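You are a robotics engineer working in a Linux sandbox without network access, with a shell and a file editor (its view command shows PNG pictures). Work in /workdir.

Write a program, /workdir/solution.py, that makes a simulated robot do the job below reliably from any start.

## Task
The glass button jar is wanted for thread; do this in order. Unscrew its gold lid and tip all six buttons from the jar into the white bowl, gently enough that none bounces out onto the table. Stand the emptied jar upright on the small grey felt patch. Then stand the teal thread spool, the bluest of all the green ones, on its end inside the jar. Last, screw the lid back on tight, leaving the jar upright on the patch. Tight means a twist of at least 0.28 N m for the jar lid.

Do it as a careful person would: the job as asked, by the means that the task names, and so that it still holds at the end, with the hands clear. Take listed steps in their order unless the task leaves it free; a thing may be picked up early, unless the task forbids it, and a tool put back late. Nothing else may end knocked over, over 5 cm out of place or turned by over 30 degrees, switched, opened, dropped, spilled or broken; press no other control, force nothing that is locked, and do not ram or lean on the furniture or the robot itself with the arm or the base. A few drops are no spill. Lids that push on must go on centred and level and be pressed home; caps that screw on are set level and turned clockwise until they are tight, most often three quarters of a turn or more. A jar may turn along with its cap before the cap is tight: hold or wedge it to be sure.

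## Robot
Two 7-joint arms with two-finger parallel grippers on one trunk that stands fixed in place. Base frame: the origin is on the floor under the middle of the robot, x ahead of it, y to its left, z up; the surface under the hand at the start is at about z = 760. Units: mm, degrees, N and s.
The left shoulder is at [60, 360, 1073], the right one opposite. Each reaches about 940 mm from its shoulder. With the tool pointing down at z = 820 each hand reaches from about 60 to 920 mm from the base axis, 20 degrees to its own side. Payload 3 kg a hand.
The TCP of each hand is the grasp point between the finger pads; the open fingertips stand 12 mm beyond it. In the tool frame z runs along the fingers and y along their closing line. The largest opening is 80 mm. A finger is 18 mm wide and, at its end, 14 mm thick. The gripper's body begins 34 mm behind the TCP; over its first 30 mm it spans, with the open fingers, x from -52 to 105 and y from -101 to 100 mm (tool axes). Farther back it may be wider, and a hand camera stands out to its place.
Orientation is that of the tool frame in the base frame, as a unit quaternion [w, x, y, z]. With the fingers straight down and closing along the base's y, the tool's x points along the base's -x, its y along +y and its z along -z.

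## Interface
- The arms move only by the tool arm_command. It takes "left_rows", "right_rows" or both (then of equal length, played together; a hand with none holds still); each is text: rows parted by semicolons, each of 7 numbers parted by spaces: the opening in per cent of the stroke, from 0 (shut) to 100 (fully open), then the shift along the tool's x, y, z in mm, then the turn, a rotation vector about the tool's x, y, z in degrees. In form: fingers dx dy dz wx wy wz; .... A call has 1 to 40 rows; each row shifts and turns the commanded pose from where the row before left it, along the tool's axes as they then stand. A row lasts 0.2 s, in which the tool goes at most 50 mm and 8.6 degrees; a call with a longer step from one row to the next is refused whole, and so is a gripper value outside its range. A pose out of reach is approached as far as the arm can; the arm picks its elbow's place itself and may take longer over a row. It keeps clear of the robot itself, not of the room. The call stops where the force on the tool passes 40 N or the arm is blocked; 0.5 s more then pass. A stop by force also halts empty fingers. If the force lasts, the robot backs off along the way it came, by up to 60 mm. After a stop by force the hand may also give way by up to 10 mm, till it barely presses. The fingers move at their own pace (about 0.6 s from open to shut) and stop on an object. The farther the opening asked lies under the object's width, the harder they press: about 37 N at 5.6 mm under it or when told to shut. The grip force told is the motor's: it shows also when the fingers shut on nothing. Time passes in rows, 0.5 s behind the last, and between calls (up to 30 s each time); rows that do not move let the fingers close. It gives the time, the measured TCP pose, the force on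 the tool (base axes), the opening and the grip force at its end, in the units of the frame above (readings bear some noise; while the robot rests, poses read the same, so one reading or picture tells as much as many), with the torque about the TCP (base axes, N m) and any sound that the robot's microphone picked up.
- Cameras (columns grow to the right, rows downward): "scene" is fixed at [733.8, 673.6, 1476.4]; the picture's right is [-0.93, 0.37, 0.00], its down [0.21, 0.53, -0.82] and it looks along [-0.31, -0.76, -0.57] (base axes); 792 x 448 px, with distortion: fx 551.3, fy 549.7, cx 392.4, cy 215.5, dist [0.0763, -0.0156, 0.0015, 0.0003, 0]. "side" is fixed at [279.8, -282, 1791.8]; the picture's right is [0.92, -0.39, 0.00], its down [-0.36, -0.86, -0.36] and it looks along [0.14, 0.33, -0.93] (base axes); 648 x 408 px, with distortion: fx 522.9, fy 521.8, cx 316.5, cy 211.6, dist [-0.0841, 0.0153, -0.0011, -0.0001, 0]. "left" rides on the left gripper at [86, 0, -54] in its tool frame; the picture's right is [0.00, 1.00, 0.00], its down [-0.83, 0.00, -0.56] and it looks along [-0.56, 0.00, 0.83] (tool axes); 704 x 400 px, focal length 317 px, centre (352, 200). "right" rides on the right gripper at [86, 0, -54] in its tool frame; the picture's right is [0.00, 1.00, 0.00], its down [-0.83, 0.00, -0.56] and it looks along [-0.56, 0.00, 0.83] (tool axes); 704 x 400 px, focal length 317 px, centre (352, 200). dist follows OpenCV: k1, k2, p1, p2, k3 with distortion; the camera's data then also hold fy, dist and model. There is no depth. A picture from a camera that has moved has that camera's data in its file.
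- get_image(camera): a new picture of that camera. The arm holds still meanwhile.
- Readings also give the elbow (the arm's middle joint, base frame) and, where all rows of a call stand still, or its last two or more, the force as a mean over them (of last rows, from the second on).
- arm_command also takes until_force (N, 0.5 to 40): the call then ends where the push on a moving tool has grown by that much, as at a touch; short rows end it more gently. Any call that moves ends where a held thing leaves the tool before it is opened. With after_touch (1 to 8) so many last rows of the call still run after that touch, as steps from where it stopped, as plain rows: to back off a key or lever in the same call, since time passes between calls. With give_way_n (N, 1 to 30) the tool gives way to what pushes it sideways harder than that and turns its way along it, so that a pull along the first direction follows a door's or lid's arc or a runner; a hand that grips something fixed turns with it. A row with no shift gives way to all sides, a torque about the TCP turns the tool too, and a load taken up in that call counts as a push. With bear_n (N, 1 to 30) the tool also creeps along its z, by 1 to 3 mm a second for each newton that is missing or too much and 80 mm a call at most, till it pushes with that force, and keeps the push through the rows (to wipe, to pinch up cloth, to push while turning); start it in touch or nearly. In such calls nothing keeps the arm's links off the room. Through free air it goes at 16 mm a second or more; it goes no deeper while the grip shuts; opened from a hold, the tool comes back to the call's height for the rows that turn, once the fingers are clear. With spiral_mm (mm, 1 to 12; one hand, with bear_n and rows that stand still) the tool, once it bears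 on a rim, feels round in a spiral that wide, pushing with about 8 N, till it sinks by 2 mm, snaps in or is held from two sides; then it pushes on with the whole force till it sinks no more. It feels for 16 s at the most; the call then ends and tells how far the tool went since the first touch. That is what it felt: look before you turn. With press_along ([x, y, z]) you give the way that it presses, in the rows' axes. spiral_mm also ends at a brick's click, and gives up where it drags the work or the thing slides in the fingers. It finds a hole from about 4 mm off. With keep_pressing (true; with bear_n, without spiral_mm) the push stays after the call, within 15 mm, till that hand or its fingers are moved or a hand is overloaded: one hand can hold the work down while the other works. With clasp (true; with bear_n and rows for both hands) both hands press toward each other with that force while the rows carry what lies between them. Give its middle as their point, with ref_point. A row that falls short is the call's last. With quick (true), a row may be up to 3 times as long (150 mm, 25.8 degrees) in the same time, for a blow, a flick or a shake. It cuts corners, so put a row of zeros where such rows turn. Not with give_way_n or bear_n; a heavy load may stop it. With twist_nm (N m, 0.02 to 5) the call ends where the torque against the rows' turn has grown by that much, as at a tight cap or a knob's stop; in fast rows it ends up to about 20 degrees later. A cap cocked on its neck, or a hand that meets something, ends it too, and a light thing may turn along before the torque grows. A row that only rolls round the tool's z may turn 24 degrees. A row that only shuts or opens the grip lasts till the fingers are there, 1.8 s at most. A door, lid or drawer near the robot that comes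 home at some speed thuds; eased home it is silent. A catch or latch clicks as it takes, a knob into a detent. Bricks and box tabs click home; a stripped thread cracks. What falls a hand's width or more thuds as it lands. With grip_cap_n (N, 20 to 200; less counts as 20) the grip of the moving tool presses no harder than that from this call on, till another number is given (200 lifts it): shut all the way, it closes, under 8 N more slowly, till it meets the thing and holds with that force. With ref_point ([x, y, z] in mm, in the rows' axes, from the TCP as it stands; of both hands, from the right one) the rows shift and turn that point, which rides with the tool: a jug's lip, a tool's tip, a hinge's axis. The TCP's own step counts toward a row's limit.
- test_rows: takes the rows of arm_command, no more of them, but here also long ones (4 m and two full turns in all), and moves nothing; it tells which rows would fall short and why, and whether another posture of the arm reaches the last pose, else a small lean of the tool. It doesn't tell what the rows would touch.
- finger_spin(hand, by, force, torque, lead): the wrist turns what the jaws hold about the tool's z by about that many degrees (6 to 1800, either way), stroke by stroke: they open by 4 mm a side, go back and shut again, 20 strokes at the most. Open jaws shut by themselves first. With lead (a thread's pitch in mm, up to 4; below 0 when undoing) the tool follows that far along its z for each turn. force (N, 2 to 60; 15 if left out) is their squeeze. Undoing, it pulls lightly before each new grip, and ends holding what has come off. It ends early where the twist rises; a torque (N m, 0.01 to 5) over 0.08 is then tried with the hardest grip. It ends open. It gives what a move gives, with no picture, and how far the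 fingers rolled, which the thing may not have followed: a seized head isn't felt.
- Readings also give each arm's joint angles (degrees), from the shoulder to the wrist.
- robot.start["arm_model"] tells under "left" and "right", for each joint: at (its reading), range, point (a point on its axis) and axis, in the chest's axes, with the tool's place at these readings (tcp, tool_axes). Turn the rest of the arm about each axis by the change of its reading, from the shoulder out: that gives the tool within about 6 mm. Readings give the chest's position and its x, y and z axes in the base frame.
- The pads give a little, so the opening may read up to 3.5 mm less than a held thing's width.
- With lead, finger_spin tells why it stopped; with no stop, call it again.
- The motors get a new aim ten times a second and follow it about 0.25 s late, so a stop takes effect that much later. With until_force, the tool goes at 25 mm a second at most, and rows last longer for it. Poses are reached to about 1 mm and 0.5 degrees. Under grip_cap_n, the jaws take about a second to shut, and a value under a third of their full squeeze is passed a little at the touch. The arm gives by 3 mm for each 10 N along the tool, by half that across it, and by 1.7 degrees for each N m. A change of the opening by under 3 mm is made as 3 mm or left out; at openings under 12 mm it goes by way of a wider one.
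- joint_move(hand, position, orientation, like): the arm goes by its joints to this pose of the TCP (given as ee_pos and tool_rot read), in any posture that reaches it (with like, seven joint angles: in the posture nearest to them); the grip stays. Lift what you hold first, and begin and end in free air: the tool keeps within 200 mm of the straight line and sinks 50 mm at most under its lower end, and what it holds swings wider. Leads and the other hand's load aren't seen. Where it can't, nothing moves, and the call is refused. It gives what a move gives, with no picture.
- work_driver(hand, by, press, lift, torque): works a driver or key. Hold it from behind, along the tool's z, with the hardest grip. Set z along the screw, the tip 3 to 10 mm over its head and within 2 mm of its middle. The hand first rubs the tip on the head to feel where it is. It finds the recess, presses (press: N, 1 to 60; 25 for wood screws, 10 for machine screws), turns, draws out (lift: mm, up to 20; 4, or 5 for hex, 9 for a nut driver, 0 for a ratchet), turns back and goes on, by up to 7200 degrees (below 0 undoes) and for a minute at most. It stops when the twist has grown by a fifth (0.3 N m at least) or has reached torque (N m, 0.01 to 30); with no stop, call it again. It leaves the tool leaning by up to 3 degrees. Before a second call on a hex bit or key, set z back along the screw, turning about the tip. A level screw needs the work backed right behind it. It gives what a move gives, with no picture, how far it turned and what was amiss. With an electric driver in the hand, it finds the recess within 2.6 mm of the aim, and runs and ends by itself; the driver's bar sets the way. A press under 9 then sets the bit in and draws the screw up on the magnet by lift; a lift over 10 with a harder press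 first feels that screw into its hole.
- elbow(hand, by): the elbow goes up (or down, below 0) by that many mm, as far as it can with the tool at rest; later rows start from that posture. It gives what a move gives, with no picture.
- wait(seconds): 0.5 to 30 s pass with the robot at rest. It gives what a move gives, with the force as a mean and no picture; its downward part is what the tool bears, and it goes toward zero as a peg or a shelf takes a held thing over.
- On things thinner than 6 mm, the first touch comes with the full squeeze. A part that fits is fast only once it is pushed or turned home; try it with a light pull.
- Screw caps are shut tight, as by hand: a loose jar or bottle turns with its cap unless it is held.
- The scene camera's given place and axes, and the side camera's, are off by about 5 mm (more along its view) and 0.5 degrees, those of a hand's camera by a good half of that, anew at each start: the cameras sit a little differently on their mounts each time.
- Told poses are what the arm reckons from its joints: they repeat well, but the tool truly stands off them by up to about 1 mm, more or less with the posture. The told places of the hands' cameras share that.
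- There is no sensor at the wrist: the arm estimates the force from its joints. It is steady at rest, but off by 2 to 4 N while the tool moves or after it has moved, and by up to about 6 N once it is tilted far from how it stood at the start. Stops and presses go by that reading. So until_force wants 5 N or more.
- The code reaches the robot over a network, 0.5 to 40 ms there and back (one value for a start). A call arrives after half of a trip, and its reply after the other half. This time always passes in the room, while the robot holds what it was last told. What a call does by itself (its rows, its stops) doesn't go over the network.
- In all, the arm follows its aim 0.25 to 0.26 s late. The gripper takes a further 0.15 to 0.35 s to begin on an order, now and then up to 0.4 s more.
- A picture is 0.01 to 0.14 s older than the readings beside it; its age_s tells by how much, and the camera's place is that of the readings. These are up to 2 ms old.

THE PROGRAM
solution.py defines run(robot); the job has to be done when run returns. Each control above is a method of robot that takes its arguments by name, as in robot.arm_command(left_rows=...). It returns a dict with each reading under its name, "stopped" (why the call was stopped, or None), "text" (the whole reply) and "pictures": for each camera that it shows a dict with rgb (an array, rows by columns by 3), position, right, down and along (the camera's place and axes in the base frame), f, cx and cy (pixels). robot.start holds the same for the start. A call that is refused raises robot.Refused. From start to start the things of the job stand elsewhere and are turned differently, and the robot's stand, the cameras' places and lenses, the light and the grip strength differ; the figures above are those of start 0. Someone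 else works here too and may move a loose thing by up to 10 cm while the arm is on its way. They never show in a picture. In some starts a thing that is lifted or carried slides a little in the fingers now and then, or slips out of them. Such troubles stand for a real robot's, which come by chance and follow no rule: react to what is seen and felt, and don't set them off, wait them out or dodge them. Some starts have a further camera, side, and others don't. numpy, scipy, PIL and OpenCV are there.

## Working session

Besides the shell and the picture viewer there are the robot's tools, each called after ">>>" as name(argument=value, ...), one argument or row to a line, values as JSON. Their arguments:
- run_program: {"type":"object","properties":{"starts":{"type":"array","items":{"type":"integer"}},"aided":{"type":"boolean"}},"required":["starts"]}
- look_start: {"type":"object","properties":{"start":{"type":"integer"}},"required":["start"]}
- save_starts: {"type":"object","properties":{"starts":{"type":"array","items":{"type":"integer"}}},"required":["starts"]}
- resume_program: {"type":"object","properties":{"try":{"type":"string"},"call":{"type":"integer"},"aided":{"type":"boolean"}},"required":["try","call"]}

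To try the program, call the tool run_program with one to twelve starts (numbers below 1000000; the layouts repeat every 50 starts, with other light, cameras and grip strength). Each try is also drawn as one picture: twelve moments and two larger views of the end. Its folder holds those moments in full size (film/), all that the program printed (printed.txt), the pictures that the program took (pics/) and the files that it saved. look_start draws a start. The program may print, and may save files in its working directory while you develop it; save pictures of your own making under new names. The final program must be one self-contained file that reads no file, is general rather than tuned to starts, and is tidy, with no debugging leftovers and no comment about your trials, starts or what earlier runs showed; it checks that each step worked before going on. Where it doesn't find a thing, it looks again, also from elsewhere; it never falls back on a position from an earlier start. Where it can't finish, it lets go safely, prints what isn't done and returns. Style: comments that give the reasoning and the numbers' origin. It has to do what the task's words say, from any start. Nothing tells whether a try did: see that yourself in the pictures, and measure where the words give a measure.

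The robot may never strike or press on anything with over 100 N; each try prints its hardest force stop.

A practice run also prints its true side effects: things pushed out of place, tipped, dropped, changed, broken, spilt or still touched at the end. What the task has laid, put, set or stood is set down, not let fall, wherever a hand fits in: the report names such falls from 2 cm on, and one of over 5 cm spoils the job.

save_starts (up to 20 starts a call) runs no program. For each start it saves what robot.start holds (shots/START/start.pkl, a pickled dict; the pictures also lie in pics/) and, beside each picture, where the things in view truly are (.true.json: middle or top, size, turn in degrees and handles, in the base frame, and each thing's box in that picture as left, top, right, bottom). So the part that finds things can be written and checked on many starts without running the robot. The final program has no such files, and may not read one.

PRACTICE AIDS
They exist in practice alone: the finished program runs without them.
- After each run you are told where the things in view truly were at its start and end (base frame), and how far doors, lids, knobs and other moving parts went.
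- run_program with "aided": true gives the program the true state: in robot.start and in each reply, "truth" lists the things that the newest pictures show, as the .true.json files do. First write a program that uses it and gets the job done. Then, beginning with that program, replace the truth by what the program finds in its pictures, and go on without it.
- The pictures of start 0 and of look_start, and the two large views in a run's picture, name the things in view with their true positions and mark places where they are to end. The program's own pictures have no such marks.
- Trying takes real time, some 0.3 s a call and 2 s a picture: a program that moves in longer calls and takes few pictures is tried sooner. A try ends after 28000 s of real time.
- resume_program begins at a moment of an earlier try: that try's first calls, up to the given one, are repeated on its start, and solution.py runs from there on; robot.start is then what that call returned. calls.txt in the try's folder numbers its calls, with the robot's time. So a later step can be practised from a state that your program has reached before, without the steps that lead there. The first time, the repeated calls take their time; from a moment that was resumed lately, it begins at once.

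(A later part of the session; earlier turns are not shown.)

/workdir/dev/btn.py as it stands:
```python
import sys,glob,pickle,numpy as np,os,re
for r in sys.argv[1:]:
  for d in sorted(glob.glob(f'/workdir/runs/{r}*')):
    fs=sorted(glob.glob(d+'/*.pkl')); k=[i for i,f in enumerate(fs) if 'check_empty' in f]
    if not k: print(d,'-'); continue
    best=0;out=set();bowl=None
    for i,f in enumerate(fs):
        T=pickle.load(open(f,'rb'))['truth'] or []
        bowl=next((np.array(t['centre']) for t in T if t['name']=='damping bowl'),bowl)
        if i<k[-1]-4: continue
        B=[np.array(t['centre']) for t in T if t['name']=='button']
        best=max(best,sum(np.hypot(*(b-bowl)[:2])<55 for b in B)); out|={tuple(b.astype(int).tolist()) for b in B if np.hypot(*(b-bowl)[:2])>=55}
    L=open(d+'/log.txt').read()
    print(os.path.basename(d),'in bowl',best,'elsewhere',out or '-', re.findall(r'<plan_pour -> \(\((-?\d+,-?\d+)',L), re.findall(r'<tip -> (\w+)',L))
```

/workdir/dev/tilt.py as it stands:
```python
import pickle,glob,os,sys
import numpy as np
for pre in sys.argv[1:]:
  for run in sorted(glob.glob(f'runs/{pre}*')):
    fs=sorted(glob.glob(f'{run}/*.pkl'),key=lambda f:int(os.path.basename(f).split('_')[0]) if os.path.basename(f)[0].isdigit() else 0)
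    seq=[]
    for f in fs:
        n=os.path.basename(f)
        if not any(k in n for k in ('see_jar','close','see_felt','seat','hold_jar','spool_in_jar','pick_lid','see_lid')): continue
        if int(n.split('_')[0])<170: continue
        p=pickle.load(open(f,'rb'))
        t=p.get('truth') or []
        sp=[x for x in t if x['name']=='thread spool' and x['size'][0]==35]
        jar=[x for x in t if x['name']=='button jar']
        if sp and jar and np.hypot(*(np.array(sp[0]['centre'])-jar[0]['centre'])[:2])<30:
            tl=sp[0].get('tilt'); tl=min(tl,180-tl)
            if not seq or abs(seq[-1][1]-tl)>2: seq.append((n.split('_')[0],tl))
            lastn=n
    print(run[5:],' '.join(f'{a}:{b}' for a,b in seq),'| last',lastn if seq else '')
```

>>> run_program(
  starts=[159,160,161,162,163,164,165,166,167,168],
  aided=true,
)

```text
start 159: the program ran to its end; ended at 552 s after 376 calls; force stops 1, the hardest at 40 N; side effects: none; picture: runs/069_start159/film.png
truly, at the start (base frame, mm): button jar middle [297.0, 55.0, 809.0], turned -135.0 degrees; damping bowl middle [406.0, -236.0, 786.0], turned 43.0 degrees; button middle [301.0, 42.0, 769.0], turned -15.0 degrees; button middle [284.0, 58.0, 769.0], turned 65.0 degrees; felt patch middle [377.0, 398.0, 761.0], turned -38.0 degrees; thread spool middle [758.0, 89.0, 778.0], turned 31.0 degrees; snap press lever middle [762.0, -260.0, 1070.0], turned to -0.0 degrees (shut 0.0, open 32.0); handwheel middle [705.0, 531.0, 975.0], turned to -0.0 degrees (shut 0.0, open 360.0); bobbin winder shaft middle [695.0, 590.0, 1039.0], turned to 0.0 degrees (shut 0.0, open 360.0); stitch length dial middle [644.0, 601.0, 978.0], turned to -20.0 degrees (shut -60.0, open 60.0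); lint roller middle [619.0, 346.0, 785.0], turned 1.0 degrees; stitch pattern dial middle [644.0, 601.0, 895.0], turned to -60.0 degrees (shut -60.0, open 60.0); lint roller drum middle [678.0, 347.0, 785.0], turned to 0.0 degrees (shut 0.0, open 360.0); felt patch middle [570.0, 435.0, 761.0], turned -85.0 degrees; press ram middle [822.0, -260.0, 922.0], slid to -0.0 (shut 0.0, open 39.0); forest green thread spool middle [596.0, 245.0, 775.0], turned 33.0 degrees
truly, at the end (base frame, mm): button jar middle [378.0, 400.0, 812.0], turned -3.0 degrees; damping bowl middle [406.0, -236.0, 786.0], turned 43.0 degrees; button middle [389.0, -245.0, 772.0], turned 163.0 degrees; button middle [420.0, -223.0, 772.0], turned 82.0 degrees; button middle [411.0, -224.0, 769.0], turned 132.0 degrees; button middle [408.0, -255.0, 769.0], turned -141.0 degrees; button middle [416.0, -245.0, 772.0], turned 108.0 degrees; button middle [393.0, -239.0, 769.0], turned -101.0 degrees; felt patch middle [376.0, 399.0, 761.0], turned -38.0 degrees; thread spool middle [379.0, 400.0, 795.0], turned 100.0 degrees; jar lid middle [378.0, 400.0, 857.0], turned 141.0 degrees; handwheel middle [705.0, 531.0, 975.0], turned to -0.0 degrees (shut 0.0, open 360.0)
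truly, parts that move: snap press lever turns from 0 (shut) to 32 (open) degrees: -0 at the start, -0 to -0 on the way, -0 at the end; handwheel turns from 0 (shut) to 360 (open) degrees: -0 at the start, -0 to -0 on the way, -0 at the end; bobbin winder shaft turns from 0 (shut) to 360 (open) degrees: 0 at the start, 0 to 0 on the way, 0 at the end; stitch length dial turns from -60 (shut) to 60 (open) degrees: -20 at the start, -20 to -20 on the way, -20 at the end; stitch pattern dial turns from -60 (shut) to 60 (open) degrees: -60 at the start, -60 to -60 on the way, -60 at the end; lint roller drum turns from 0 (shut) to 360 (open) degrees: 0 at the start, 0 to 0 on the way, 0 at the end; press ram slides from 0 (shut) to 39 (open) mm: -0 at the start, -0 to -0 on the way, -0 at the end; bobbin winder lever slides from 0 (shut) to 20 (open) mm: 0 at the start, 0 to 0 on the way, 0 at the end
While standing the spool in the jar: the left hand was stopped: stopped in row 5 (left hand): the held thing left the tool; the commanded pose is now the measured one
While letting go: the left hand was stopped: stopped in row 2 (left hand): the force on the tool passed its limit at 40 N (the readings are from after the stop); the commanded pose is now the measured one
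While standing the spool in the jar: the spool is no longer where it was
While lowering the spool: the left hand met something
While standing the spool in the jar: the spool slipped
The lid is tightened to about 0.78 N m.
Done.

start 160: the program ran to its end; ended at 517 s after 345 calls; force stops 0; side effects: none; picture: runs/069_start160/film.png
truly, at the start (base frame, mm): button jar middle [267.0, 134.0, 809.0], turned 86.0 degrees; damping bowl middle [401.0, 80.0, 786.0], turned -164.0 degrees; button middle [279.0, 126.0, 766.0], turned 166.0 degrees; button middle [256.0, 142.0, 769.0], turned -154.0 degrees; button middle [266.0, 120.0, 769.0], turned -114.0 degrees; button middle [279.0, 140.0, 769.0], turned -74.0 degrees; felt patch middle [376.0, 469.0, 761.0], turned -143.0 degrees; thread spool middle [758.0, 189.0, 778.0], turned 31.0 degrees; snap press lever middle [762.0, -160.0, 1070.0], turned to -0.0 degrees (shut 0.0, open 32.0); jar lid middle [267.0, 134.0, 854.0], turned 86.0 degrees; press ram middle [822.0, -160.0, 922.0], slid to -0.0 (shut 0.0, open 39.0); leaf green thread spool middle [640.0, 119.0, 777.0], turned 33.0 degrees
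truly, at the end (base frame, mm): button jar middle [375.0, 469.0, 812.0], turned 131.0 degrees; damping bowl middle [401.0, 80.0, 786.0], turned -164.0 degrees; button middle [403.0, 64.0, 769.0], turned -107.0 degrees; button middle [394.0, 78.0, 772.0], turned -177.0 degrees; button middle [389.0, 86.0, 769.0], turned -49.0 degrees; button middle [416.0, 76.0, 771.0], turned 30.0 degrees; button middle [409.0, 98.0, 772.0], turned 100.0 degrees; felt patch middle [377.0, 470.0, 761.0], turned -143.0 degrees; thread spool middle [374.0, 469.0, 795.0], turned -145.0 degrees; jar lid middle [375.0, 469.0, 857.0], turned 34.0 degrees; stitch length dial middle [644.0, 701.0, 978.0], turned to -20.0 degrees (shut -60.0, open 60.0)
truly, parts that move: snap press lever turns from 0 (shut) to 32 (open) degrees: -0 at the start, -0 to -0 on the way, -0 at the end; press ram slides from 0 (shut) to 39 (open) mm: -0 at the start, -0 to -0 on the way, -0 at the end; lint roller drum turns from 0 (shut) to 360 (open) degrees: 0 at the start, 0 to 0 on the way, 0 at the end; stitch length dial turns from -60 (shut) to 60 (open) degrees: -20 at the start, -20 to -20 on the way, -20 at the end; stitch pattern dial turns from -60 (shut) to 60 (open) degrees: -60 at the start, -60 to -60 on the way, -60 at the end; power switch slides from 0 (shut) to 22 (open) mm: 0 at the start, 0 to 0 on the way, 0 at the end; handwheel turns from 0 (shut) to 360 (open) degrees: -0 at the start, -0 to -0 on the way, -0 at the end
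The lid is tightened to about 0.73 N m.
Done.

start 161: the program ran to its end; ended at 490 s after 317 calls; force stops 0; side effects: none; picture: runs/069_start161/film.png
truly, at the start (base frame, mm): button jar middle [206.0, -6.0, 809.0], turned 170.0 degrees; damping bowl middle [327.0, -196.0, 786.0], turned 15.0 degrees; felt patch middle [396.0, 453.0, 761.0], turned 163.0 degrees; thread spool middle [708.0, 139.0, 778.0], turned 31.0 degrees; snap press lever middle [712.0, -210.0, 1070.0], turned to -0.0 degrees (shut 0.0, open 32.0); press ram middle [772.0, -210.0, 922.0], slid to -0.0 (shut 0.0, open 39.0); handwheel middle [655.0, 581.0, 975.0], turned to -0.0 degrees (shut 0.0, open 360.0); bobbin winder shaft middle [645.0, 640.0, 1039.0], turned to 0.0 degrees (shut 0.0, open 360.0); stitch length dial middle [594.0, 651.0, 978.0], turned to -20.0 degrees (shut -60.0, open 60.0); lint roller middle [569.0, 396.0, 785.0], turned 1.0 degrees; forest green thread spool middle [546.0, 295.0, 775.0], turned 33.0 degrees; moss green thread spool middle [518.0, 278.0, 775.0], turned 34.0 degrees; bobbin winder lever middle [637.0, 692.0, 1043.0], slid to 0.0 (shut 0.0, open 20.0); lint roller drum middle [628.0, 397.0, 785.0], turned to 0.0 degrees (shut 0.0, open 360.0); snap fastener middle [648.0, -101.0, 766.0], turned -90.0 degrees; snap fastener middle [641.0, -143.0, 766.0], turned -90.0 degrees
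truly, at the end (base frame, mm): button jar middle [397.0, 450.0, 812.0], turned -105.0 degrees; damping bowl middle [327.0, -196.0, 786.0], turned 15.0 degrees; button middle [319.0, -218.0, 776.0], turned 112.0 degrees; button middle [324.0, -205.0, 772.0], turned -168.0 degrees; button middle [335.0, -182.0, 772.0], turned 111.0 degrees; button middle [341.0, -219.0, 775.0], turned 170.0 degrees; button middle [325.0, -184.0, 769.0], turned 136.0 degrees; felt patch middle [397.0, 453.0, 761.0], turned 163.0 degrees; thread spool middle [397.0, 450.0, 795.0], turned -165.0 degrees; jar lid middle [397.0, 450.0, 857.0], turned 89.0 degrees; stitch length dial middle [594.0, 651.0, 978.0], turned to -20.0 degrees (shut -60.0, open 60.0); bobbin winder shaft middle [645.0, 640.0, 1039.0], turned to 0.0 degrees (shut 0.0, open 360.0); bobbin winder lever middle [637.0, 692.0, 1043.0], slid to 0.0 (shut 0.0, open 20.0); handwheel middle [655.0, 581.0, 975.0], turned to -0.0 degrees (shut 0.0, open 360.0); stitch pattern dial middle [594.0, 651.0, 895.0], turned to -60.0 degrees (shut -60.0, open 60.0); linen square middle [504.0, -573.0, 773.0], its own corners [[370.0, -452.0, 773.0], [378.0, -689.0, 774.0], [621.0, -686.0, 773.0], [614.0, -449.0, 774.0]], 100% lying open
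truly, parts that move: snap press lever turns from 0 (shut) to 32 (open) degrees: -0 at the start, -0 to -0 on the way, -0 at the end; press ram slides from 0 (shut) to 39 (open) mm: -0 at the start, -0 to -0 on the way, -0 at the end; handwheel turns from 0 (shut) to 360 (open) degrees: -0 at the start, -0 to -0 on the way, -0 at the end; bobbin winder shaft turns from 0 (shut) to 360 (open) degrees: 0 at the start, 0 to 0 on the way, 0 at the end; stitch length dial turns from -60 (shut) to 60 (open) degrees: -20 at the start, -20 to -20 on the way, -20 at the end; bobbin winder lever slides from 0 (shut) to 20 (open) mm: 0 at the start, 0 to 0 on the way, 0 at the end; lint roller drum turns from 0 (shut) to 360 (open) degrees: 0 at the start, 0 to 0 on the way, 0 at the end; stitch pattern dial turns from -60 (shut) to 60 (open) degrees: -60 at the start, -60 to -60 on the way, -60 at the end
The lid is tightened to about 0.72 N m.
Done.

start 162: the program ran to its end; ended at 480 s after 327 calls; force stops 0; side effects: none; picture: runs/069_start162/film.png
truly, at the start (base frame, mm): button jar middle [512.0, 75.0, 809.0], turned 0.0 degrees; damping bowl middle [312.0, -317.0, 786.0], turned 104.0 degrees; button middle [526.0, 75.0, 766.0], turned 0.0 degrees; button middle [505.0, 87.0, 766.0], turned 40.0 degrees; button middle [505.0, 63.0, 766.0], turned 80.0 degrees; button middle [519.0, 87.0, 769.0], turned 120.0 degrees; button middle [498.0, 75.0, 769.0], turned 160.0 degrees; button middle [519.0, 63.0, 769.0], turned -160.0 degrees; felt patch middle [419.0, 407.0, 761.0], turned -139.0 degrees; thread spool middle [758.0, 89.0, 778.0], turned 31.0 degrees; snap press lever middle [762.0, -260.0, 1070.0], turned to -0.0 degrees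 (shut 0.0, open 32.0); handwheel middle [705.0, 531.0, 975.0], turned to -0.0 degrees (shut 0.0, open 360.0); bobbin winder shaft middle [695.0, 590.0, 1039.0], turned to 0.0 degrees (shut 0.0, open 360.0); jar lid middle [512.0, 75.0, 854.0], turned 0.0 degrees; stitch length dial middle [644.0, 601.0, 978.0], turned to -20.0 degrees (shut -60.0, open 60.0); press ram middle [822.0, -260.0, 922.0], slid to -0.0 (shut 0.0, open 39.0)
truly, at the end (base frame, mm): button jar middle [418.0, 408.0, 812.0], turned 69.0 degrees; damping bowl middle [312.0, -317.0, 786.0], turned 104.0 degrees; button middle [334.0, -337.0, 774.0], turned -72.0 degrees; button middle [317.0, -324.0, 771.0], turned -64.0 degrees; button middle [329.0, -313.0, 769.0], turned -85.0 degrees; button middle [309.0, -336.0, 771.0], turned 66.0 degrees; button middle [298.0, -305.0, 769.0], turned -55.0 degrees; button middle [295.0, -326.0, 773.0], turned 106.0 degrees; felt patch middle [418.0, 410.0, 761.0], turned -139.0 degrees; thread spool middle [419.0, 408.0, 795.0], turned -106.0 degrees; jar lid middle [418.0, 408.0, 857.0], turned -143.0 degrees; stitch length dial middle [644.0, 601.0, 978.0], turned to -20.0 degrees (shut -60.0, open 60.0); bobbin winder shaft middle [695.0, 590.0, 1039.0], turned to 0.0 degrees (shut 0.0, open 360.0); bobbin winder lever middle [687.0, 642.0, 1043.0], slid to 0.0 (shut 0.0, open 20.0); stitch pattern dial middle [644.0, 601.0, 895.0], turned to -60.0 degrees (shut -60.0, open 60.0); handwheel middle [705.0, 531.0, 975.0], turned to -0.0 degrees (shut 0.0, open 360.0)
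truly, parts that move: snap press lever turns from 0 (shut) to 32 (open) degrees: -0 at the start, -0 to -0 on the way, -0 at the end; handwheel turns from 0 (shut) to 360 (open) degrees: -0 at the start, -0 to -0 on the way, -0 at the end; bobbin winder shaft turns from 0 (shut) to 360 (open) degrees: 0 at the start, 0 to 0 on the way, 0 at the end; stitch length dial turns from -60 (shut) to 60 (open) degrees: -20 at the start, -20 to -20 on the way, -20 at the end; press ram slides from 0 (shut) to 39 (open) mm: -0 at the start, -0 to -0 on the way, -0 at the end; bobbin winder lever slides from 0 (shut) to 20 (open) mm: 0 at the start, 0 to 0 on the way, 0 at the end; lint roller drum turns from 0 (shut) to 360 (open) degrees: 0 at the start, 0 to 0 on the way, 0 at the end; power switch slides from 0 (shut) to 22 (open) mm: 0 at the start, 0 to 0 on the way, 0 at the end
The lid is tightened to about 0.67 N m.
Done.

start 163: the program ran to its end; ended at 530 s after 350 calls; force stops 0; side effects: none; picture: runs/069_start163/film.png
truly, at the start (base frame, mm): button jar middle [473.0, 200.0, 809.0], turned 2.0 degrees; damping bowl middle [390.0, -202.0, 786.0], turned -91.0 degrees; button middle [487.0, 200.0, 766.0], turned 2.0 degrees; button middle [466.0, 212.0, 766.0], turned 42.0 degrees; button middle [466.0, 188.0, 766.0], turned 82.0 degrees; button middle [480.0, 212.0, 769.0], turned 122.0 degrees; button middle [459.0, 200.0, 769.0], turned 162.0 degrees; button middle [480.0, 188.0, 769.0], turned -158.0 degrees; felt patch middle [308.0, 336.0, 761.0], turned 99.0 degrees; thread spool middle [758.0, 189.0, 778.0], turned 31.0 degrees; snap press lever middle [762.0, -160.0, 1070.0], turned to -0.0 degrees (shut 0.0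, open 32.0); stitch length dial middle [644.0, 701.0, 978.0], turned to -20.0 degrees (shut -60.0, open 60.0); handwheel middle [705.0, 631.0, 975.0], turned to -0.0 degrees (shut 0.0, open 360.0); press ram middle [822.0, -160.0, 922.0], slid to -0.0 (shut 0.0, open 39.0); bobbin winder lever middle [687.0, 742.0, 1043.0], slid to 0.0 (shut 0.0, open 20.0); jar lid middle [473.0, 200.0, 854.0], turned 2.0 degrees
truly, at the end (base frame, mm): button jar middle [308.0, 339.0, 812.0], turned 94.0 degrees; damping bowl middle [390.0, -202.0, 786.0], turned -91.0 degrees; button middle [382.0, -225.0, 774.0], turned 156.0 degrees; button middle [386.0, -218.0, 769.0], turned -69.0 degrees; button middle [405.0, -204.0, 769.0], turned 32.0 degrees; button middle [404.0, -209.0, 772.0], turned -30.0 degrees; button middle [383.0, -200.0, 771.0], turned 8.0 degrees; button middle [372.0, -181.0, 773.0], turned 66.0 degrees; felt patch middle [311.0, 337.0, 761.0], turned 99.0 degrees; thread spool middle [307.0, 338.0, 795.0], turned -125.0 degrees; jar lid middle [308.0, 339.0, 857.0], turned 163.0 degrees; stitch length dial middle [644.0, 701.0, 978.0], turned to -20.0 degrees (shut -60.0, open 60.0)
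truly, parts that move: snap press lever turns from 0 (shut) to 32 (open) degrees: -0 at the start, -0 to -0 on the way, -0 at the end; stitch length dial turns from -60 (shut) to 60 (open) degrees: -20 at the start, -20 to -20 on the way, -20 at the end; handwheel turns from 0 (shut) to 360 (open) degrees: -0 at the start, -0 to -0 on the way, -0 at the end; press ram slides from 0 (shut) to 39 (open) mm: -0 at the start, -0 to -0 on the way, -0 at the end; bobbin winder lever slides from 0 (shut) to 20 (open) mm: 0 at the start, 0 to 0 on the way, 0 at the end; iron heat dial turns from 0 (shut) to 270 (open) degrees: 0 at the start, 0 to 0 on the way, 0 at the end; lint roller drum turns from 0 (shut) to 360 (open) degrees: 0 at the start, 0 to 0 on the way, 0 at the end; stitch pattern dial turns from -60 (shut) to 60 (open) degrees: -60 at the start, -60 to -60 on the way, -60 at the end
While tipping the buttons into the bowl: the right hand was stopped: stopped in row 2 (right hand): the held thing left the tool; the commanded pose is now the measured one
The lid is tightened to about 0.63 N m.
Done.

start 164: the program ran to its end; ended at 556 s after 385 calls; force stops 0; side effects: none; picture: runs/069_start164/film.png
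truly, at the start (base frame, mm): button jar middle [544.0, 23.0, 809.0], turned -4.0 degrees; damping bowl middle [413.0, -293.0, 786.0], turned 147.0 degrees; button middle [558.0, 22.0, 766.0], turned -4.0 degrees; button middle [538.0, 35.0, 766.0], turned 36.0 degrees; button middle [536.0, 11.0, 766.0], turned 76.0 degrees; button middle [552.0, 34.0, 769.0], turned 116.0 degrees; button middle [530.0, 24.0, 769.0], turned 156.0 degrees; button middle [550.0, 10.0, 769.0], turned -164.0 degrees; felt patch middle [463.0, 396.0, 761.0], turned 179.0 degrees; thread spool middle [758.0, 139.0, 778.0], turned 31.0 degrees; snap press lever middle [762.0, -210.0, 1070.0], turned to -0.0 degrees (shut 0.0, open 32.0); press ram middle [822.0, -210.0, 922.0], slid to -0.0 (shut 0.0, open 39.0); moss green thread spool middle [568.0, 278.0, 775.0], turned 34.0 degrees; forest green thread spool middle [596.0, 295.0, 775.0], turned 33.0 degrees; jar lid middle [544.0, 23.0, 854.0], turned -4.0 degrees; sticky tape roll middle [692.0, -283.0, 805.0], turned -8.0 degrees
truly, at the end (base frame, mm): button jar middle [466.0, 396.0, 812.0], turned 23.0 degrees; damping bowl middle [413.0, -293.0, 786.0], turned 147.0 degrees; button middle [430.0, -301.0, 772.0], turned -157.0 degrees; button middle [418.0, -268.0, 773.0], turned 105.0 degrees; button middle [411.0, -312.0, 769.0], turned -135.0 degrees; button middle [397.0, -288.0, 769.0], turned 51.0 degrees; button middle [425.0, -288.0, 769.0], turned 125.0 degrees; button middle [407.0, -310.0, 772.0], turned 138.0 degrees; felt patch middle [465.0, 395.0, 761.0], turned 179.0 degrees; thread spool middle [464.0, 395.0, 795.0], turned -55.0 degrees; jar lid middle [466.0, 396.0, 857.0], turned 171.0 degrees
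truly, parts that move: snap press lever turns from 0 (shut) to 32 (open) degrees: -0 at the start, -0 to -0 on the way, -0 at the end; press ram slides from 0 (shut) to 39 (open) mm: -0 at the start, -0 to -0 on the way, -0 at the end; handwheel turns from 0 (shut) to 360 (open) degrees: -0 at the start, -0 to -0 on the way, -0 at the end; lint roller drum turns from 0 (shut) to 360 (open) degrees: 0 at the start, 0 to 0 on the way, 0 at the end; power switch slides from 0 (shut) to 22 (open) mm: 0 at the start, 0 to 0 on the way, 0 at the end
While standing the spool in the jar: the left arm was stopped: stopped (left hand): the held thing left the tool; the commanded pose is now the measured one
While standing the spool in the jar: the spool is no longer where it was
While standing the spool in the jar: the left arm was stopped: stopped (left hand): the held thing left the tool; the commanded pose is now the measured one
The lid is tightened to about 0.63 N m.
Done.

start 165: the program ran to its end; ended at 480 s after 317 calls; force stops 0; side effects: none; picture: runs/069_start165/film.png
truly, at the start (base frame, mm): button jar middle [338.0, -183.0, 809.0], turned 40.0 degrees; damping bowl middle [467.0, -358.0, 786.0], turned -75.0 degrees; button middle [340.0, -197.0, 766.0], turned 120.0 degrees; button middle [336.0, -169.0, 769.0], turned 160.0 degrees; button middle [351.0, -188.0, 769.0], turned -120.0 degrees; felt patch middle [483.0, 88.0, 761.0], turned 163.0 degrees; thread spool middle [808.0, 89.0, 778.0], turned 31.0 degrees; jar lid middle [338.0, -183.0, 854.0], turned 40.0 degrees; taped bottle green thread spool middle [659.0, 66.0, 777.0], turned 34.0 degrees; leaf green thread spool middle [690.0, 19.0, 777.0], turned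 33.0 degrees; taped bottle green thread spool middle [686.0, 86.0, 777.0], turned 34.0 degrees; forest green thread spool middle [651.0, 144.0, 775.0], turned 33.0 degrees; snap press lever middle [812.0, -260.0, 1070.0], turned to -0.0 degrees (shut 0.0, open 32.0); taped jade green thread spool middle [714.0, 106.0, 777.0], turned 34.0 degrees; forest green thread spool middle [678.0, 158.0, 775.0], turned 33.0 degrees; jade green thread spool middle [745.0, 57.0, 778.0], turned 32.0 degrees
truly, at the end (base frame, mm): button jar middle [480.0, 87.0, 812.0], turned 53.0 degrees; damping bowl middle [467.0, -358.0, 786.0], turned -75.0 degrees; button middle [476.0, -373.0, 769.0], turned 96.0 degrees; button middle [453.0, -345.0, 769.0], turned 53.0 degrees; button middle [462.0, -375.0, 772.0], turned 130.0 degrees; button middle [485.0, -364.0, 772.0], turned -8.0 degrees; button middle [484.0, -349.0, 772.0], turned -109.0 degrees; button middle [463.0, -353.0, 772.0], turned -166.0 degrees; felt patch middle [484.0, 88.0, 761.0], turned 163.0 degrees; thread spool middle [480.0, 87.0, 795.0], turned 164.0 degrees; stitch length dial middle [694.0, 601.0, 978.0], turned to -20.0 degrees (shut -60.0, open 60.0)
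truly, parts that move: snap press lever turns from 0 (shut) to 32 (open) degrees: -0 at the start, -0 to -0 on the way, -0 at the end; handwheel turns from 0 (shut) to 360 (open) degrees: -0 at the start, -0 to -0 on the way, -0 at the end; stitch length dial turns from -60 (shut) to 60 (open) degrees: -20 at the start, -20 to -20 on the way, -20 at the end; bobbin winder shaft turns from 0 (shut) to 360 (open) degrees: 0 at the start, 0 to 0 on the way, 0 at the end; stitch pattern dial turns from -60 (shut) to 60 (open) degrees: -60 at the start, -60 to -60 on the way, -60 at the end; press ram slides from 0 (shut) to 39 (open) mm: -0 at the start, -0 to -0 on the way, -0 at the end; lint roller drum turns from 0 (shut) to 360 (open) degrees: 0 at the start, 0 to 0 on the way, 0 at the end
The lid is tightened to about 1.09 N m.
Done.

start 166: the program ran to its end; ended at 553 s after 393 calls; force stops 0; side effects: none; picture: runs/069_start166/film.png
truly, at the start (base frame, mm): button jar middle [300.0, 230.0, 809.0], turned 94.0 degrees; damping bowl middle [286.0, -24.0, 786.0], turned -3.0 degrees; button middle [289.0, 222.0, 766.0], turned 134.0 degrees; button middle [312.0, 224.0, 766.0], turned 174.0 degrees; button middle [288.0, 236.0, 769.0], turned -146.0 degrees; button middle [301.0, 216.0, 769.0], turned -106.0 degrees; button middle [311.0, 238.0, 769.0], turned -66.0 degrees; felt patch middle [301.0, 335.0, 761.0], turned 101.0 degrees; thread spool middle [758.0, 89.0, 778.0], turned 31.0 degrees; bobbin winder shaft middle [695.0, 590.0, 1039.0], turned to 0.0 degrees (shut 0.0, open 360.0); stitch length dial middle [644.0, 601.0, 978.0], turned to -20.0 degrees (shut -60.0, open 60.0); bobbin winder lever middle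 [687.0, 642.0, 1043.0], slid to 0.0 (shut 0.0, open 20.0); handwheel middle [705.0, 531.0, 975.0], turned to -0.0 degrees (shut 0.0, open 360.0); speed slider middle [645.0, 750.0, 983.0], slid to 0.0 (shut 0.0, open 40.0); stitch pattern dial middle [644.0, 601.0, 895.0], turned to -60.0 degrees (shut -60.0, open 60.0); jar lid middle [300.0, 230.0, 854.0], turned 94.0 degrees
truly, at the end (base frame, mm): button jar middle [299.0, 332.0, 812.0], turned 75.0 degrees; damping bowl middle [286.0, -24.0, 786.0], turned -3.0 degrees; button middle [302.0, -35.0, 772.0], turned -29.0 degrees; button middle [289.0, -38.0, 769.0], turned 110.0 degrees; button middle [300.0, -16.0, 772.0], turned 139.0 degrees; button middle [282.0, -18.0, 769.0], turned -141.0 degrees; button middle [271.0, 1.0, 774.0], turned 168.0 degrees; button middle [267.0, -26.0, 771.0], turned -152.0 degrees; felt patch middle [301.0, 336.0, 761.0], turned 101.0 degrees; thread spool middle [300.0, 331.0, 795.0], turned 174.0 degrees; jar lid middle [299.0, 332.0, 857.0], turned -145.0 degrees; stitch length dial middle [644.0, 601.0, 978.0], turned to -20.0 degrees (shut -60.0, open 60.0); bobbin winder shaft middle [695.0, 590.0, 1039.0], turned to 0.0 degrees (shut 0.0, open 360.0); bobbin winder lever middle [687.0, 642.0, 1043.0], slid to 0.0 (shut 0.0, open 20.0); stitch pattern dial middle [644.0, 601.0, 895.0], turned to -60.0 degrees (shut -60.0, open 60.0); handwheel middle [705.0, 531.0, 975.0], turned to -0.0 degrees (shut 0.0, open 360.0)
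truly, parts that move: bobbin winder shaft turns from 0 (shut) to 360 (open) degrees: 0 at the start, 0 to 0 on the way, 0 at the end; stitch length dial turns from -60 (shut) to 60 (open) degrees: -20 at the start, -20 to -20 on the way, -20 at the end; bobbin winder lever slides from 0 (shut) to 20 (open) mm: 0 at the start, 0 to 0 on the way, 0 at the end; handwheel turns from 0 (shut) to 360 (open) degrees: -0 at the start, -0 to -0 on the way, -0 at the end; speed slider slides from 0 (shut) to 40 (open) mm: 0 at the start, 0 to 0 on the way, 0 at the end; stitch pattern dial turns from -60 (shut) to 60 (open) degrees: -60 at the start, -60 to -60 on the way, -60 at the end; snap press lever turns from 0 (shut) to 32 (open) degrees: -0 at the start, -0 to -0 on the way, -0 at the end; press ram slides from 0 (shut) to 39 (open) mm: -0 at the start, -0 to -0 on the way, -0 at the end
While standing the spool in the jar: the left arm was stopped: stopped (left hand): the held thing left the tool; the commanded pose is now the measured one
While standing the spool in the jar: the left hand was stopped: stopped in row 5 (left hand): the held thing left the tool; the commanded pose is now the measured one
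The lid is tightened to about 0.83 N m.
Done.

start 167: the program ran to its end; ended at 558 s after 382 calls; force stops 0; side effects: none; picture: runs/069_start167/film.png
truly, at the start (base frame, mm): button jar middle [576.0, -90.0, 809.0], turned -10.0 degrees; damping bowl middle [335.0, -138.0, 786.0], turned -107.0 degrees; button middle [590.0, -93.0, 766.0], turned -10.0 degrees; button middle [571.0, -77.0, 766.0], turned 30.0 degrees; button middle [567.0, -101.0, 766.0], turned 70.0 degrees; button middle [585.0, -80.0, 769.0], turned 110.0 degrees; button middle [562.0, -88.0, 769.0], turned 150.0 degrees; button middle [581.0, -103.0, 769.0], turned -170.0 degrees; felt patch middle [365.0, 198.0, 761.0], turned -88.0 degrees; thread spool middle [758.0, 139.0, 778.0], turned 31.0 degrees; snap press lever middle [762.0, -210.0, 1070.0], turned to -0.0 degrees (shut 0.0, open 32.0); jar lid middle [576.0, -90.0, 854.0], turned -10.0 degrees; moss green thread spool middle [568.0, 278.0, 775.0], turned 34.0 degrees; sticky tape roll middle [692.0, -283.0, 805.0], turned -8.0 degrees; forest green thread spool middle [601.0, 194.0, 775.0], turned 33.0 degrees; forest green thread spool middle [628.0, 208.0, 775.0], turned 33.0 degrees
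truly, at the end (base frame, mm): button jar middle [366.0, 196.0, 812.0], turned 9.0 degrees; damping bowl middle [335.0, -138.0, 786.0], turned -107.0 degrees; button middle [324.0, -127.0, 771.0], turned 60.0 degrees; button middle [359.0, -157.0, 774.0], turned -120.0 degrees; button middle [342.0, -144.0, 769.0], turned 17.0 degrees; button middle [347.0, -164.0, 775.0], turned 60.0 degrees; button middle [342.0, -140.0, 772.0], turned -55.0 degrees; button middle [319.0, -141.0, 769.0], turned 4.0 degrees; felt patch middle [365.0, 199.0, 761.0], turned -88.0 degrees; thread spool middle [366.0, 195.0, 795.0], turned 154.0 degrees; stitch length dial middle [644.0, 651.0, 978.0], turned to -20.0 degrees (shut -60.0, open 60.0); jar lid middle [366.0, 196.0, 857.0], turned 88.0 degrees; bobbin winder shaft middle [695.0, 640.0, 1039.0], turned to 0.0 degrees (shut 0.0, open 360.0); bobbin winder lever middle [687.0, 692.0, 1043.0], slid to 0.0 (shut 0.0, open 20.0); handwheel middle [705.0, 581.0, 975.0], turned to -0.0 degrees (shut 0.0, open 360.0)
truly, parts that move: snap press lever turns from 0 (shut) to 32 (open) degrees: -0 at the start, -0 to -0 on the way, -0 at the end; press ram slides from 0 (shut) to 39 (open) mm: -0 at the start, -0 to -0 on the way, -0 at the end; handwheel turns from 0 (shut) to 360 (open) degrees: -0 at the start, -0 to -0 on the way, -0 at the end; lint roller drum turns from 0 (shut) to 360 (open) degrees: 0 at the start, 0 to 0 on the way, 0 at the end; stitch length dial turns from -60 (shut) to 60 (open) degrees: -20 at the start, -20 to -20 on the way, -20 at the end; bobbin winder shaft turns from 0 (shut) to 360 (open) degrees: 0 at the start, 0 to 0 on the way, 0 at the end; bobbin winder lever slides from 0 (shut) to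 20 (open) mm: 0 at the start, 0 to 0 on the way, 0 at the end; stitch pattern dial turns from -60 (shut) to 60 (open) degrees: -60 at the start, -60 to -60 on the way, -60 at the end
While tipping the buttons into the bowl: the jar slid in the fingers
While letting go: the right hand was stopped: stopped in row 1 (right hand): the held thing left the tool; the commanded pose is now the measured one
The lid is tightened to about 0.60 N m.
Done.

start 168: the program ran to its end; ended at 482 s after 324 calls; force stops 0; side effects: none; picture: runs/069_start168/film.png
truly, at the start (base frame, mm): button jar middle [398.0, -122.0, 809.0], turned -9.0 degrees; damping bowl middle [500.0, 4.0, 786.0], turned 176.0 degrees; button middle [393.0, -109.0, 766.0], turned 31.0 degrees; button middle [389.0, -133.0, 766.0], turned 71.0 degrees; button middle [407.0, -111.0, 769.0], turned 111.0 degrees; button middle [384.0, -120.0, 769.0], turned 151.0 degrees; button middle [403.0, -135.0, 769.0], turned -169.0 degrees; felt patch middle [408.0, 280.0, 761.0], turned -125.0 degrees; thread spool middle [758.0, 89.0, 778.0], turned 31.0 degrees; snap press lever middle [762.0, -260.0, 1070.0], turned to -0.0 degrees (shut 0.0, open 32.0); jar lid middle [398.0, -122.0, 854.0], turned -9.0 degrees; taped forest green thread spool middle [654.0, 176.0, 776.0], turned 33.0 degrees; forest green thread spool middle [596.0, 245.0, 775.0], turned 33.0 degrees; forest green thread spool middle [628.0, 158.0, 775.0], turned 33.0 degrees; taped jade green thread spool middle [680.0, 192.0, 775.0], turned 33.0 degrees; moss green thread spool middle [568.0, 228.0, 775.0], turned 34.0 degrees
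truly, at the end (base frame, mm): button jar middle [407.0, 280.0, 812.0], turned -80.0 degrees; damping bowl middle [500.0, 4.0, 786.0], turned 176.0 degrees; button middle [515.0, -5.0, 775.0], turned -167.0 degrees; button middle [490.0, 2.0, 772.0], turned -106.0 degrees; button middle [515.0, 10.0, 769.0], turned -73.0 degrees; button middle [514.0, -3.0, 772.0], turned 5.0 degrees; button middle [483.0, 14.0, 769.0], turned -29.0 degrees; felt patch middle [408.0, 280.0, 761.0], turned -125.0 degrees; thread spool middle [406.0, 279.0, 795.0], turned -177.0 degrees; jar lid middle [407.0, 280.0, 857.0], turned 25.0 degrees; stitch length dial middle [644.0, 601.0, 978.0], turned to -20.0 degrees (shut -60.0, open 60.0); bobbin winder shaft middle [695.0, 590.0, 1039.0], turned to 0.0 degrees (shut 0.0, open 360.0); bobbin winder lever middle [687.0, 642.0, 1043.0], slid to 0.0 (shut 0.0, open 20.0); stitch pattern dial middle [644.0, 601.0, 895.0], turned to -60.0 degrees (shut -60.0, open 60.0); handwheel middle [705.0, 531.0, 975.0], turned to -0.0 degrees (shut 0.0, open 360.0)
truly, parts that move: snap press lever turns from 0 (shut) to 32 (open) degrees: -0 at the start, -0 to -0 on the way, -0 at the end; press ram slides from 0 (shut) to 39 (open) mm: -0 at the start, -0 to -0 on the way, -0 at the end; handwheel turns from 0 (shut) to 360 (open) degrees: -0 at the start, -0 to -0 on the way, -0 at the end; bobbin winder shaft turns from 0 (shut) to 360 (open) degrees: 0 at the start, 0 to 0 on the way, 0 at the end; stitch length dial turns from -60 (shut) to 60 (open) degrees: -20 at the start, -20 to -20 on the way, -20 at the end; lint roller drum turns from 0 (shut) to 360 (open) degrees: 0 at the start, 0 to 0 on the way, 0 at the end; bobbin winder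 lever slides from 0 (shut) to 20 (open) mm: 0 at the start, 0 to 0 on the way, 0 at the end; stitch pattern dial turns from -60 (shut) to 60 (open) degrees: -60 at the start, -60 to -60 on the way, -60 at the end
The lid is tightened to about 0.76 N m.
Done.
```

```bash
cd /workdir; python3 dev/btn.py 069; python3 dev/tilt.py 069; for b in 060 061 063 069; do echo $b $(cat runs/${b}_*/printed.txt | grep -o "about [0-9.]*" | cut -d' ' -f2 | tr '\n' ' ') slips: $(grep -c "left the tool" runs/${b}_*/printed.txt | cut -d: -f2 | tr '\n' ' '); done; grep -n "left the tool\|!!" runs/069_start159/log.txt | cut -c1-150
```

```text
069_start159 in bowl 6 elsewhere - ['-80,-25'] ['True']
069_start160 in bowl 5 elsewhere - ['0,0'] ['True']
069_start161 in bowl 6 elsewhere - ['-60,-25'] ['True']
069_start162 in bowl 6 elsewhere - ['-60,-50'] ['True']
069_start163 in bowl 6 elsewhere - ['-60,-25'] ['True']
069_start164 in bowl 6 elsewhere - ['-60,-25'] ['True']
069_start165 in bowl 6 elsewhere - ['-60,-25'] ['True']
069_start166 in bowl 6 elsewhere - ['-20,-25'] ['True']
069_start167 in bowl 6 elsewhere - ['-60,-25', '-60,-25'] ['True']
069_start168 in bowl 6 elsewhere - ['-40,-25'] ['True']
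069_start159 276:0 | last 374_see_jar_left.pkl
069_start160 248:0 | last 344_see_jar_left.pkl
069_start161 228:0 | last 315_see_jar_left.pkl
069_start162 236:0 | last 326_see_jar_left.pkl
069_start163 261:0 | last 348_see_jar_left.pkl
069_start164 286:0 | last 384_see_jar_left.pkl
069_start165 229:0 | last 315_see_jar_left.pkl
069_start166 301:0 | last 391_see_jar_left.pkl
069_start167 290:0 | last 379_see_jar_left.pkl
069_start168 234:0 | last 322_see_jar_left.pkl
060 0.71 0.61 0.61 0.92 0.96 0.60 0.61 0.65 0.63 0.60 slips: 0 0 0 0 0 0 0 0 1 0
061 0.60 0.80 0.71 0.67 0.75 0.60 0.61 0.64 0.72 0.61 slips: 0 0 0 0 0 0 0 1 0 1
063 0.79 0.61 0.81 0.67 0.79 0.77 0.83 0.87 0.64 slips: 2 0 0 1 0 1 1 0 0 0
069 0.78 0.73 0.72 0.67 0.63 0.63 1.09 0.83 0.60 0.76 slips: 1 0 0 0 1 2 0 2 1 0
420: 205  327.7       STOP arm_command stopped in row 5 (left hand): the held thing left the tool; the commanded pose is now the measured one F [1.3, 
421: 205  327.7       !! pick_spool the left hand was stopped: stopped in row 5 (left hand): the held thing left the tool; the commanded pose is now t
422: 205  327.7     !! insert_spool the left hand was stopped: stopped in row 5 (left hand): the held thing left the tool; the commanded pose is now t
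423: 205  327.7   !! spool_to_jar the left hand was stopped: stopped in row 5 (left hand): the held thing left the tool; the commanded pose is now the
432: 208  331.6         !! set_down the left hand was stopped: stopped in row 2 (left hand): the force on the tool passed its limit at 40 N (the readi
433: 208  331.6       !! put_aside the left hand was stopped: stopped in row 2 (left hand): the force on the tool passed its limit at 40 N (the readin
434: 208  331.6     !! free_worker the left hand was stopped: stopped in row 2 (left hand): the force on the tool passed its limit at 40 N (the readin
493: 225  349.7         !! spool_shift the spool is no longer where it was
494: 225  349.7       !! pick_spool the spool is no longer where it was
495: 225  349.7     !! insert_spool the spool is no longer where it was
496: 225  349.7   !! spool_to_jar the spool is no longer where it was
589: 262  389.7       STOP arm_command stopped in row 4 (left hand): the held thing left the tool; the commanded pose is now the measured one F [0.7, 
592: 262  389.7       !! descend the left hand met something
604: 266  391.4         !! see_spool_in_hand the spool slipped
605: 266  391.4       !! line_up the spool slipped
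606: 266  391.4     !! insert_spool the spool slipped
607: 266  391.4   !! spool_to_jar the spool slipped
```

```bash
cd /workdir && ./lg 069_start159 198 270 | cut -c1-170 | grep -v "find_\|bluest\|see_jar\|shot \|see_felt" | head -80; awk '$1>=202 && $1<=210' runs/069_start159/poses.txt | cut -c1-90; ls runs/069_start159/2[0-7]*.pkl | xargs -n1 basename | tr '\n' ' '; ls runs/069_start160/*bowl*
```

```text
 198 318.3 <see_spool [470.9 258.6 777.5] err [-0.1 -0.4] 
 198 318.3 spool_grips -> [16] 
 199 319.6 left.fingers 42 opening 41.5 
 200 321.2 spool_shift 
 201 321.2 <spool_shift -> [-0.3 -0.1 0.] 
 202 322.0 descend left T[491.8 246.4 783.2] z[-43 25 -87] 6
 203 324.5 left.feel T[491.8 246.4 783.2] z[-43 25 -87] -> False T[491.7 247.1 782.1] z[-43 25 -87] 
 203 324.5 take left spool T[470.6 258.6 777.5] z[87 -50 0] 35
 205 327.7 STOP arm_command stopped in row 5 (left hand): the held thing left the tool; the commanded pose is now the measured one F [1.3, -1.4, -1.6]
 205 327.7 !! pick_spool the left hand was stopped: stopped in row 5 (left hand): the held thing left the tool; the commanded pose is now the measured
 205 327.7 !! insert_spool the left hand was stopped: stopped in row 5 (left hand): the held thing left the tool; the commanded pose is now the measur
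 205 327.7 !! spool_to_jar the left hand was stopped: stopped in row 5 (left hand): the held thing left the tool; the commanded pose is now the measur
 205 327.7 let_go 
 205 327.7 free_worker 
 206 329.2 put_aside left [8]
 207 330.5 set_down left T[491. 247.9 783.] z[-43 25 -87]
 208 331.6 STOP arm_command stopped in row 2 (left hand): the force on the tool passed its limit at 40 N (the readings are from after the stop); the c
 208 331.6 !! set_down the left hand was stopped: stopped in row 2 (left hand): the force on the tool passed its limit at 40 N (the readings are from 
 208 331.6 !! put_aside the left hand was stopped: stopped in row 2 (left hand): the force on the tool passed its limit at 40 N (the readings are from
 208 331.6 !! free_worker the left hand was stopped: stopped in row 2 (left hand): the force on the tool passed its limit at 40 N (the readings are fr
 208 331.6 free_holder 
 210 335.6 free_worker 
 211 337.9 left.fingers 80 opening 80.0 
 211 337.9 free_holder 
 211 337.9 spool_to_jar 
 211 337.9 jar_to_felt 
 216 342.7 spool_in_jar 
 220 345.2 insert_spool 
 220 345.2 pick_spool 
 220 345.2 see_spool 
 222 346.7 <see_spool [472.7 257.6 777.5] err [-0.3 0.6] 
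 222 346.7 spool_grips -> [16] 
 223 348.2 left.fingers 42 opening 42.0 
 224 349.7 spool_shift 
 225 349.7 !! spool_shift the spool is no longer where it was
 225 349.7 !! pick_spool the spool is no longer where it was
 225 349.7 !! insert_spool the spool is no longer where it was
 225 349.7 !! spool_to_jar the spool is no longer where it was
 225 349.7 let_go 
 225 349.7 free_worker 
 226 350.9 free_holder 
 228 353.9 spool_to_jar 
 228 353.9 jar_to_felt 
 233 358.6 spool_in_jar 
 237 361.2 insert_spool 
 237 361.2 pick_spool 
 237 361.2 see_spool 
 241 365.6 <see_spool [393.8 272.2 777.5] err [-0.2 -0.8] 
 241 365.6 spool_grips -> [16] 
 242 366.5 left.fingers 42 opening 42.0 
 243 367.8 spool_shift 
 244 367.8 <spool_shift -> [0.5 -0.4 0.] 
 245 368.6 descend left T[418.7 273.5 783.2] z[-50 -3 -87] 6
 246 371.0 left.feel T[418.7 273.5 783.2] z[-50 -3 -87] -> False T[418.1 273.4 783.2] z[-50 -3 -87] 
 246 371.0 take left spool T[394.3 271.8 777.5] z[100 7 0] 35
 249 374.8 see_spool_in_hand .
 249 374.8 <pick_spool -> True 
 254 383.2 line_up
 258 387.6 see_spool_in_hand . .
 261 388.5 see_spool_in_hand . .
 261 388.5 descend left T[381. 405.1 876.5] z[-65 -54 -53] 4
 262 389.7 STOP arm_command stopped in row 4 (left hand): the held thing left the tool; the commanded pose is now the measured one F [0.7, 0.2, 0.5] [
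 262 389.7 TEXT heard: thud
 262 389.7 left.feel T[381. 405.1 876.5] z[-65 -54 -53] -> True T[381.2 404.6 920.1] z[-65 -55 -52] 
 262 389.7 !! descend the left hand met something
 263 390.7 line_up
 266 391.4 see_spool_in_hand . .
 266 391.4 !! see_spool_in_hand the spool slipped
 266 391.4 !! line_up the spool slipped
 266 391.4 !! insert_spool the spool slipped
 266 391.4 !! spool_to_jar the spool slipped
 266 391.4 let_go 
 266 391.4 free_worker 
 267 393.0 left.fingers 80 opening 80.0 
 267 393.0 free_holder 
202 arm_c L [507.4,237.6,814.7] o41.5 F[2.6,-2.1,0.4] M[0.17,0.39,0.07] q[18,27,-1,121,-6,
203 arm_c L [491.7,247.1,782.1] o41.5 F[3.4,-2.7,-0.6] M[0.19,0.46,0.07] q[18,29,-1,124,-7
204 arm_c L [491.9,246.9,782.5] o34.4 F[3.5,-2.9,-0.6] M[0.18,0.47,0.07] q[18,29,-1,124,-8
205 arm_c L [505.3,239.2,830.6] o24.6 F[1.3,-1.4,-1.6] M[0.18,0.4,-0.03] q[18,24,-1,122,-7
206 arm_c L [505.7,239.7,870.7] o0.0 F[2.9,-1.5,-0.5] M[0.03,0.46,0.08] q[18,19,-1,122,-7,
207 joint L [491.1,247.3,827.5] o0.0 F[2.9,-1.7,-0.6] M[0.0,0.49,0.07] q[26,23,-9,126,-4,6
208 arm_c L [491.3,247.8,809.9] o0.0 F[2.6,-2.4,1.4] M[0.06,0.45,0.06] q[25,25,-8,125,-3,6
209 joint L [456.4,404.3,1008.6] o0.0 F[2.0,-1.6,0.1] M[0.08,0.31,0.12] q[9,-5,-13,131,-5,
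210 joint L [299.9,499.8,1150.2] o0.0 F[1.1,-0.9,-0.3] M[0.01,0.17,0.05] q[-15,-35,-10,137
201_spool_shift_left.pkl 214_see_felt_left.pkl 216_see_jar_left.pkl 218_see_jar_left.pkl 220_spool_in_jar_left.pkl 222_see_spool_left.pkl 225_spool_shift_left.pkl 231_see_felt_left.pkl 233_see_jar_left.pkl 235_see_jar_left.pkl 237_spool_in_jar_left.pkl 239_see_spool_left.pkl 241_see_spool_left.pkl 244_spool_shift_left.pkl 249_pick_spool_left.pkl 257_line_up_left.pkl 258_line_up_right.pkl 260_line_up_left.pkl 261_line_up_right.pkl 265_line_up_left.pkl 266_line_up_right.pkl 276_see_felt_left.pkl 278_see_jar_left.pkl runs/069_start160/048_see_bowl_left.pkl
runs/069_start160/165_see_bowl_left.pkl
```

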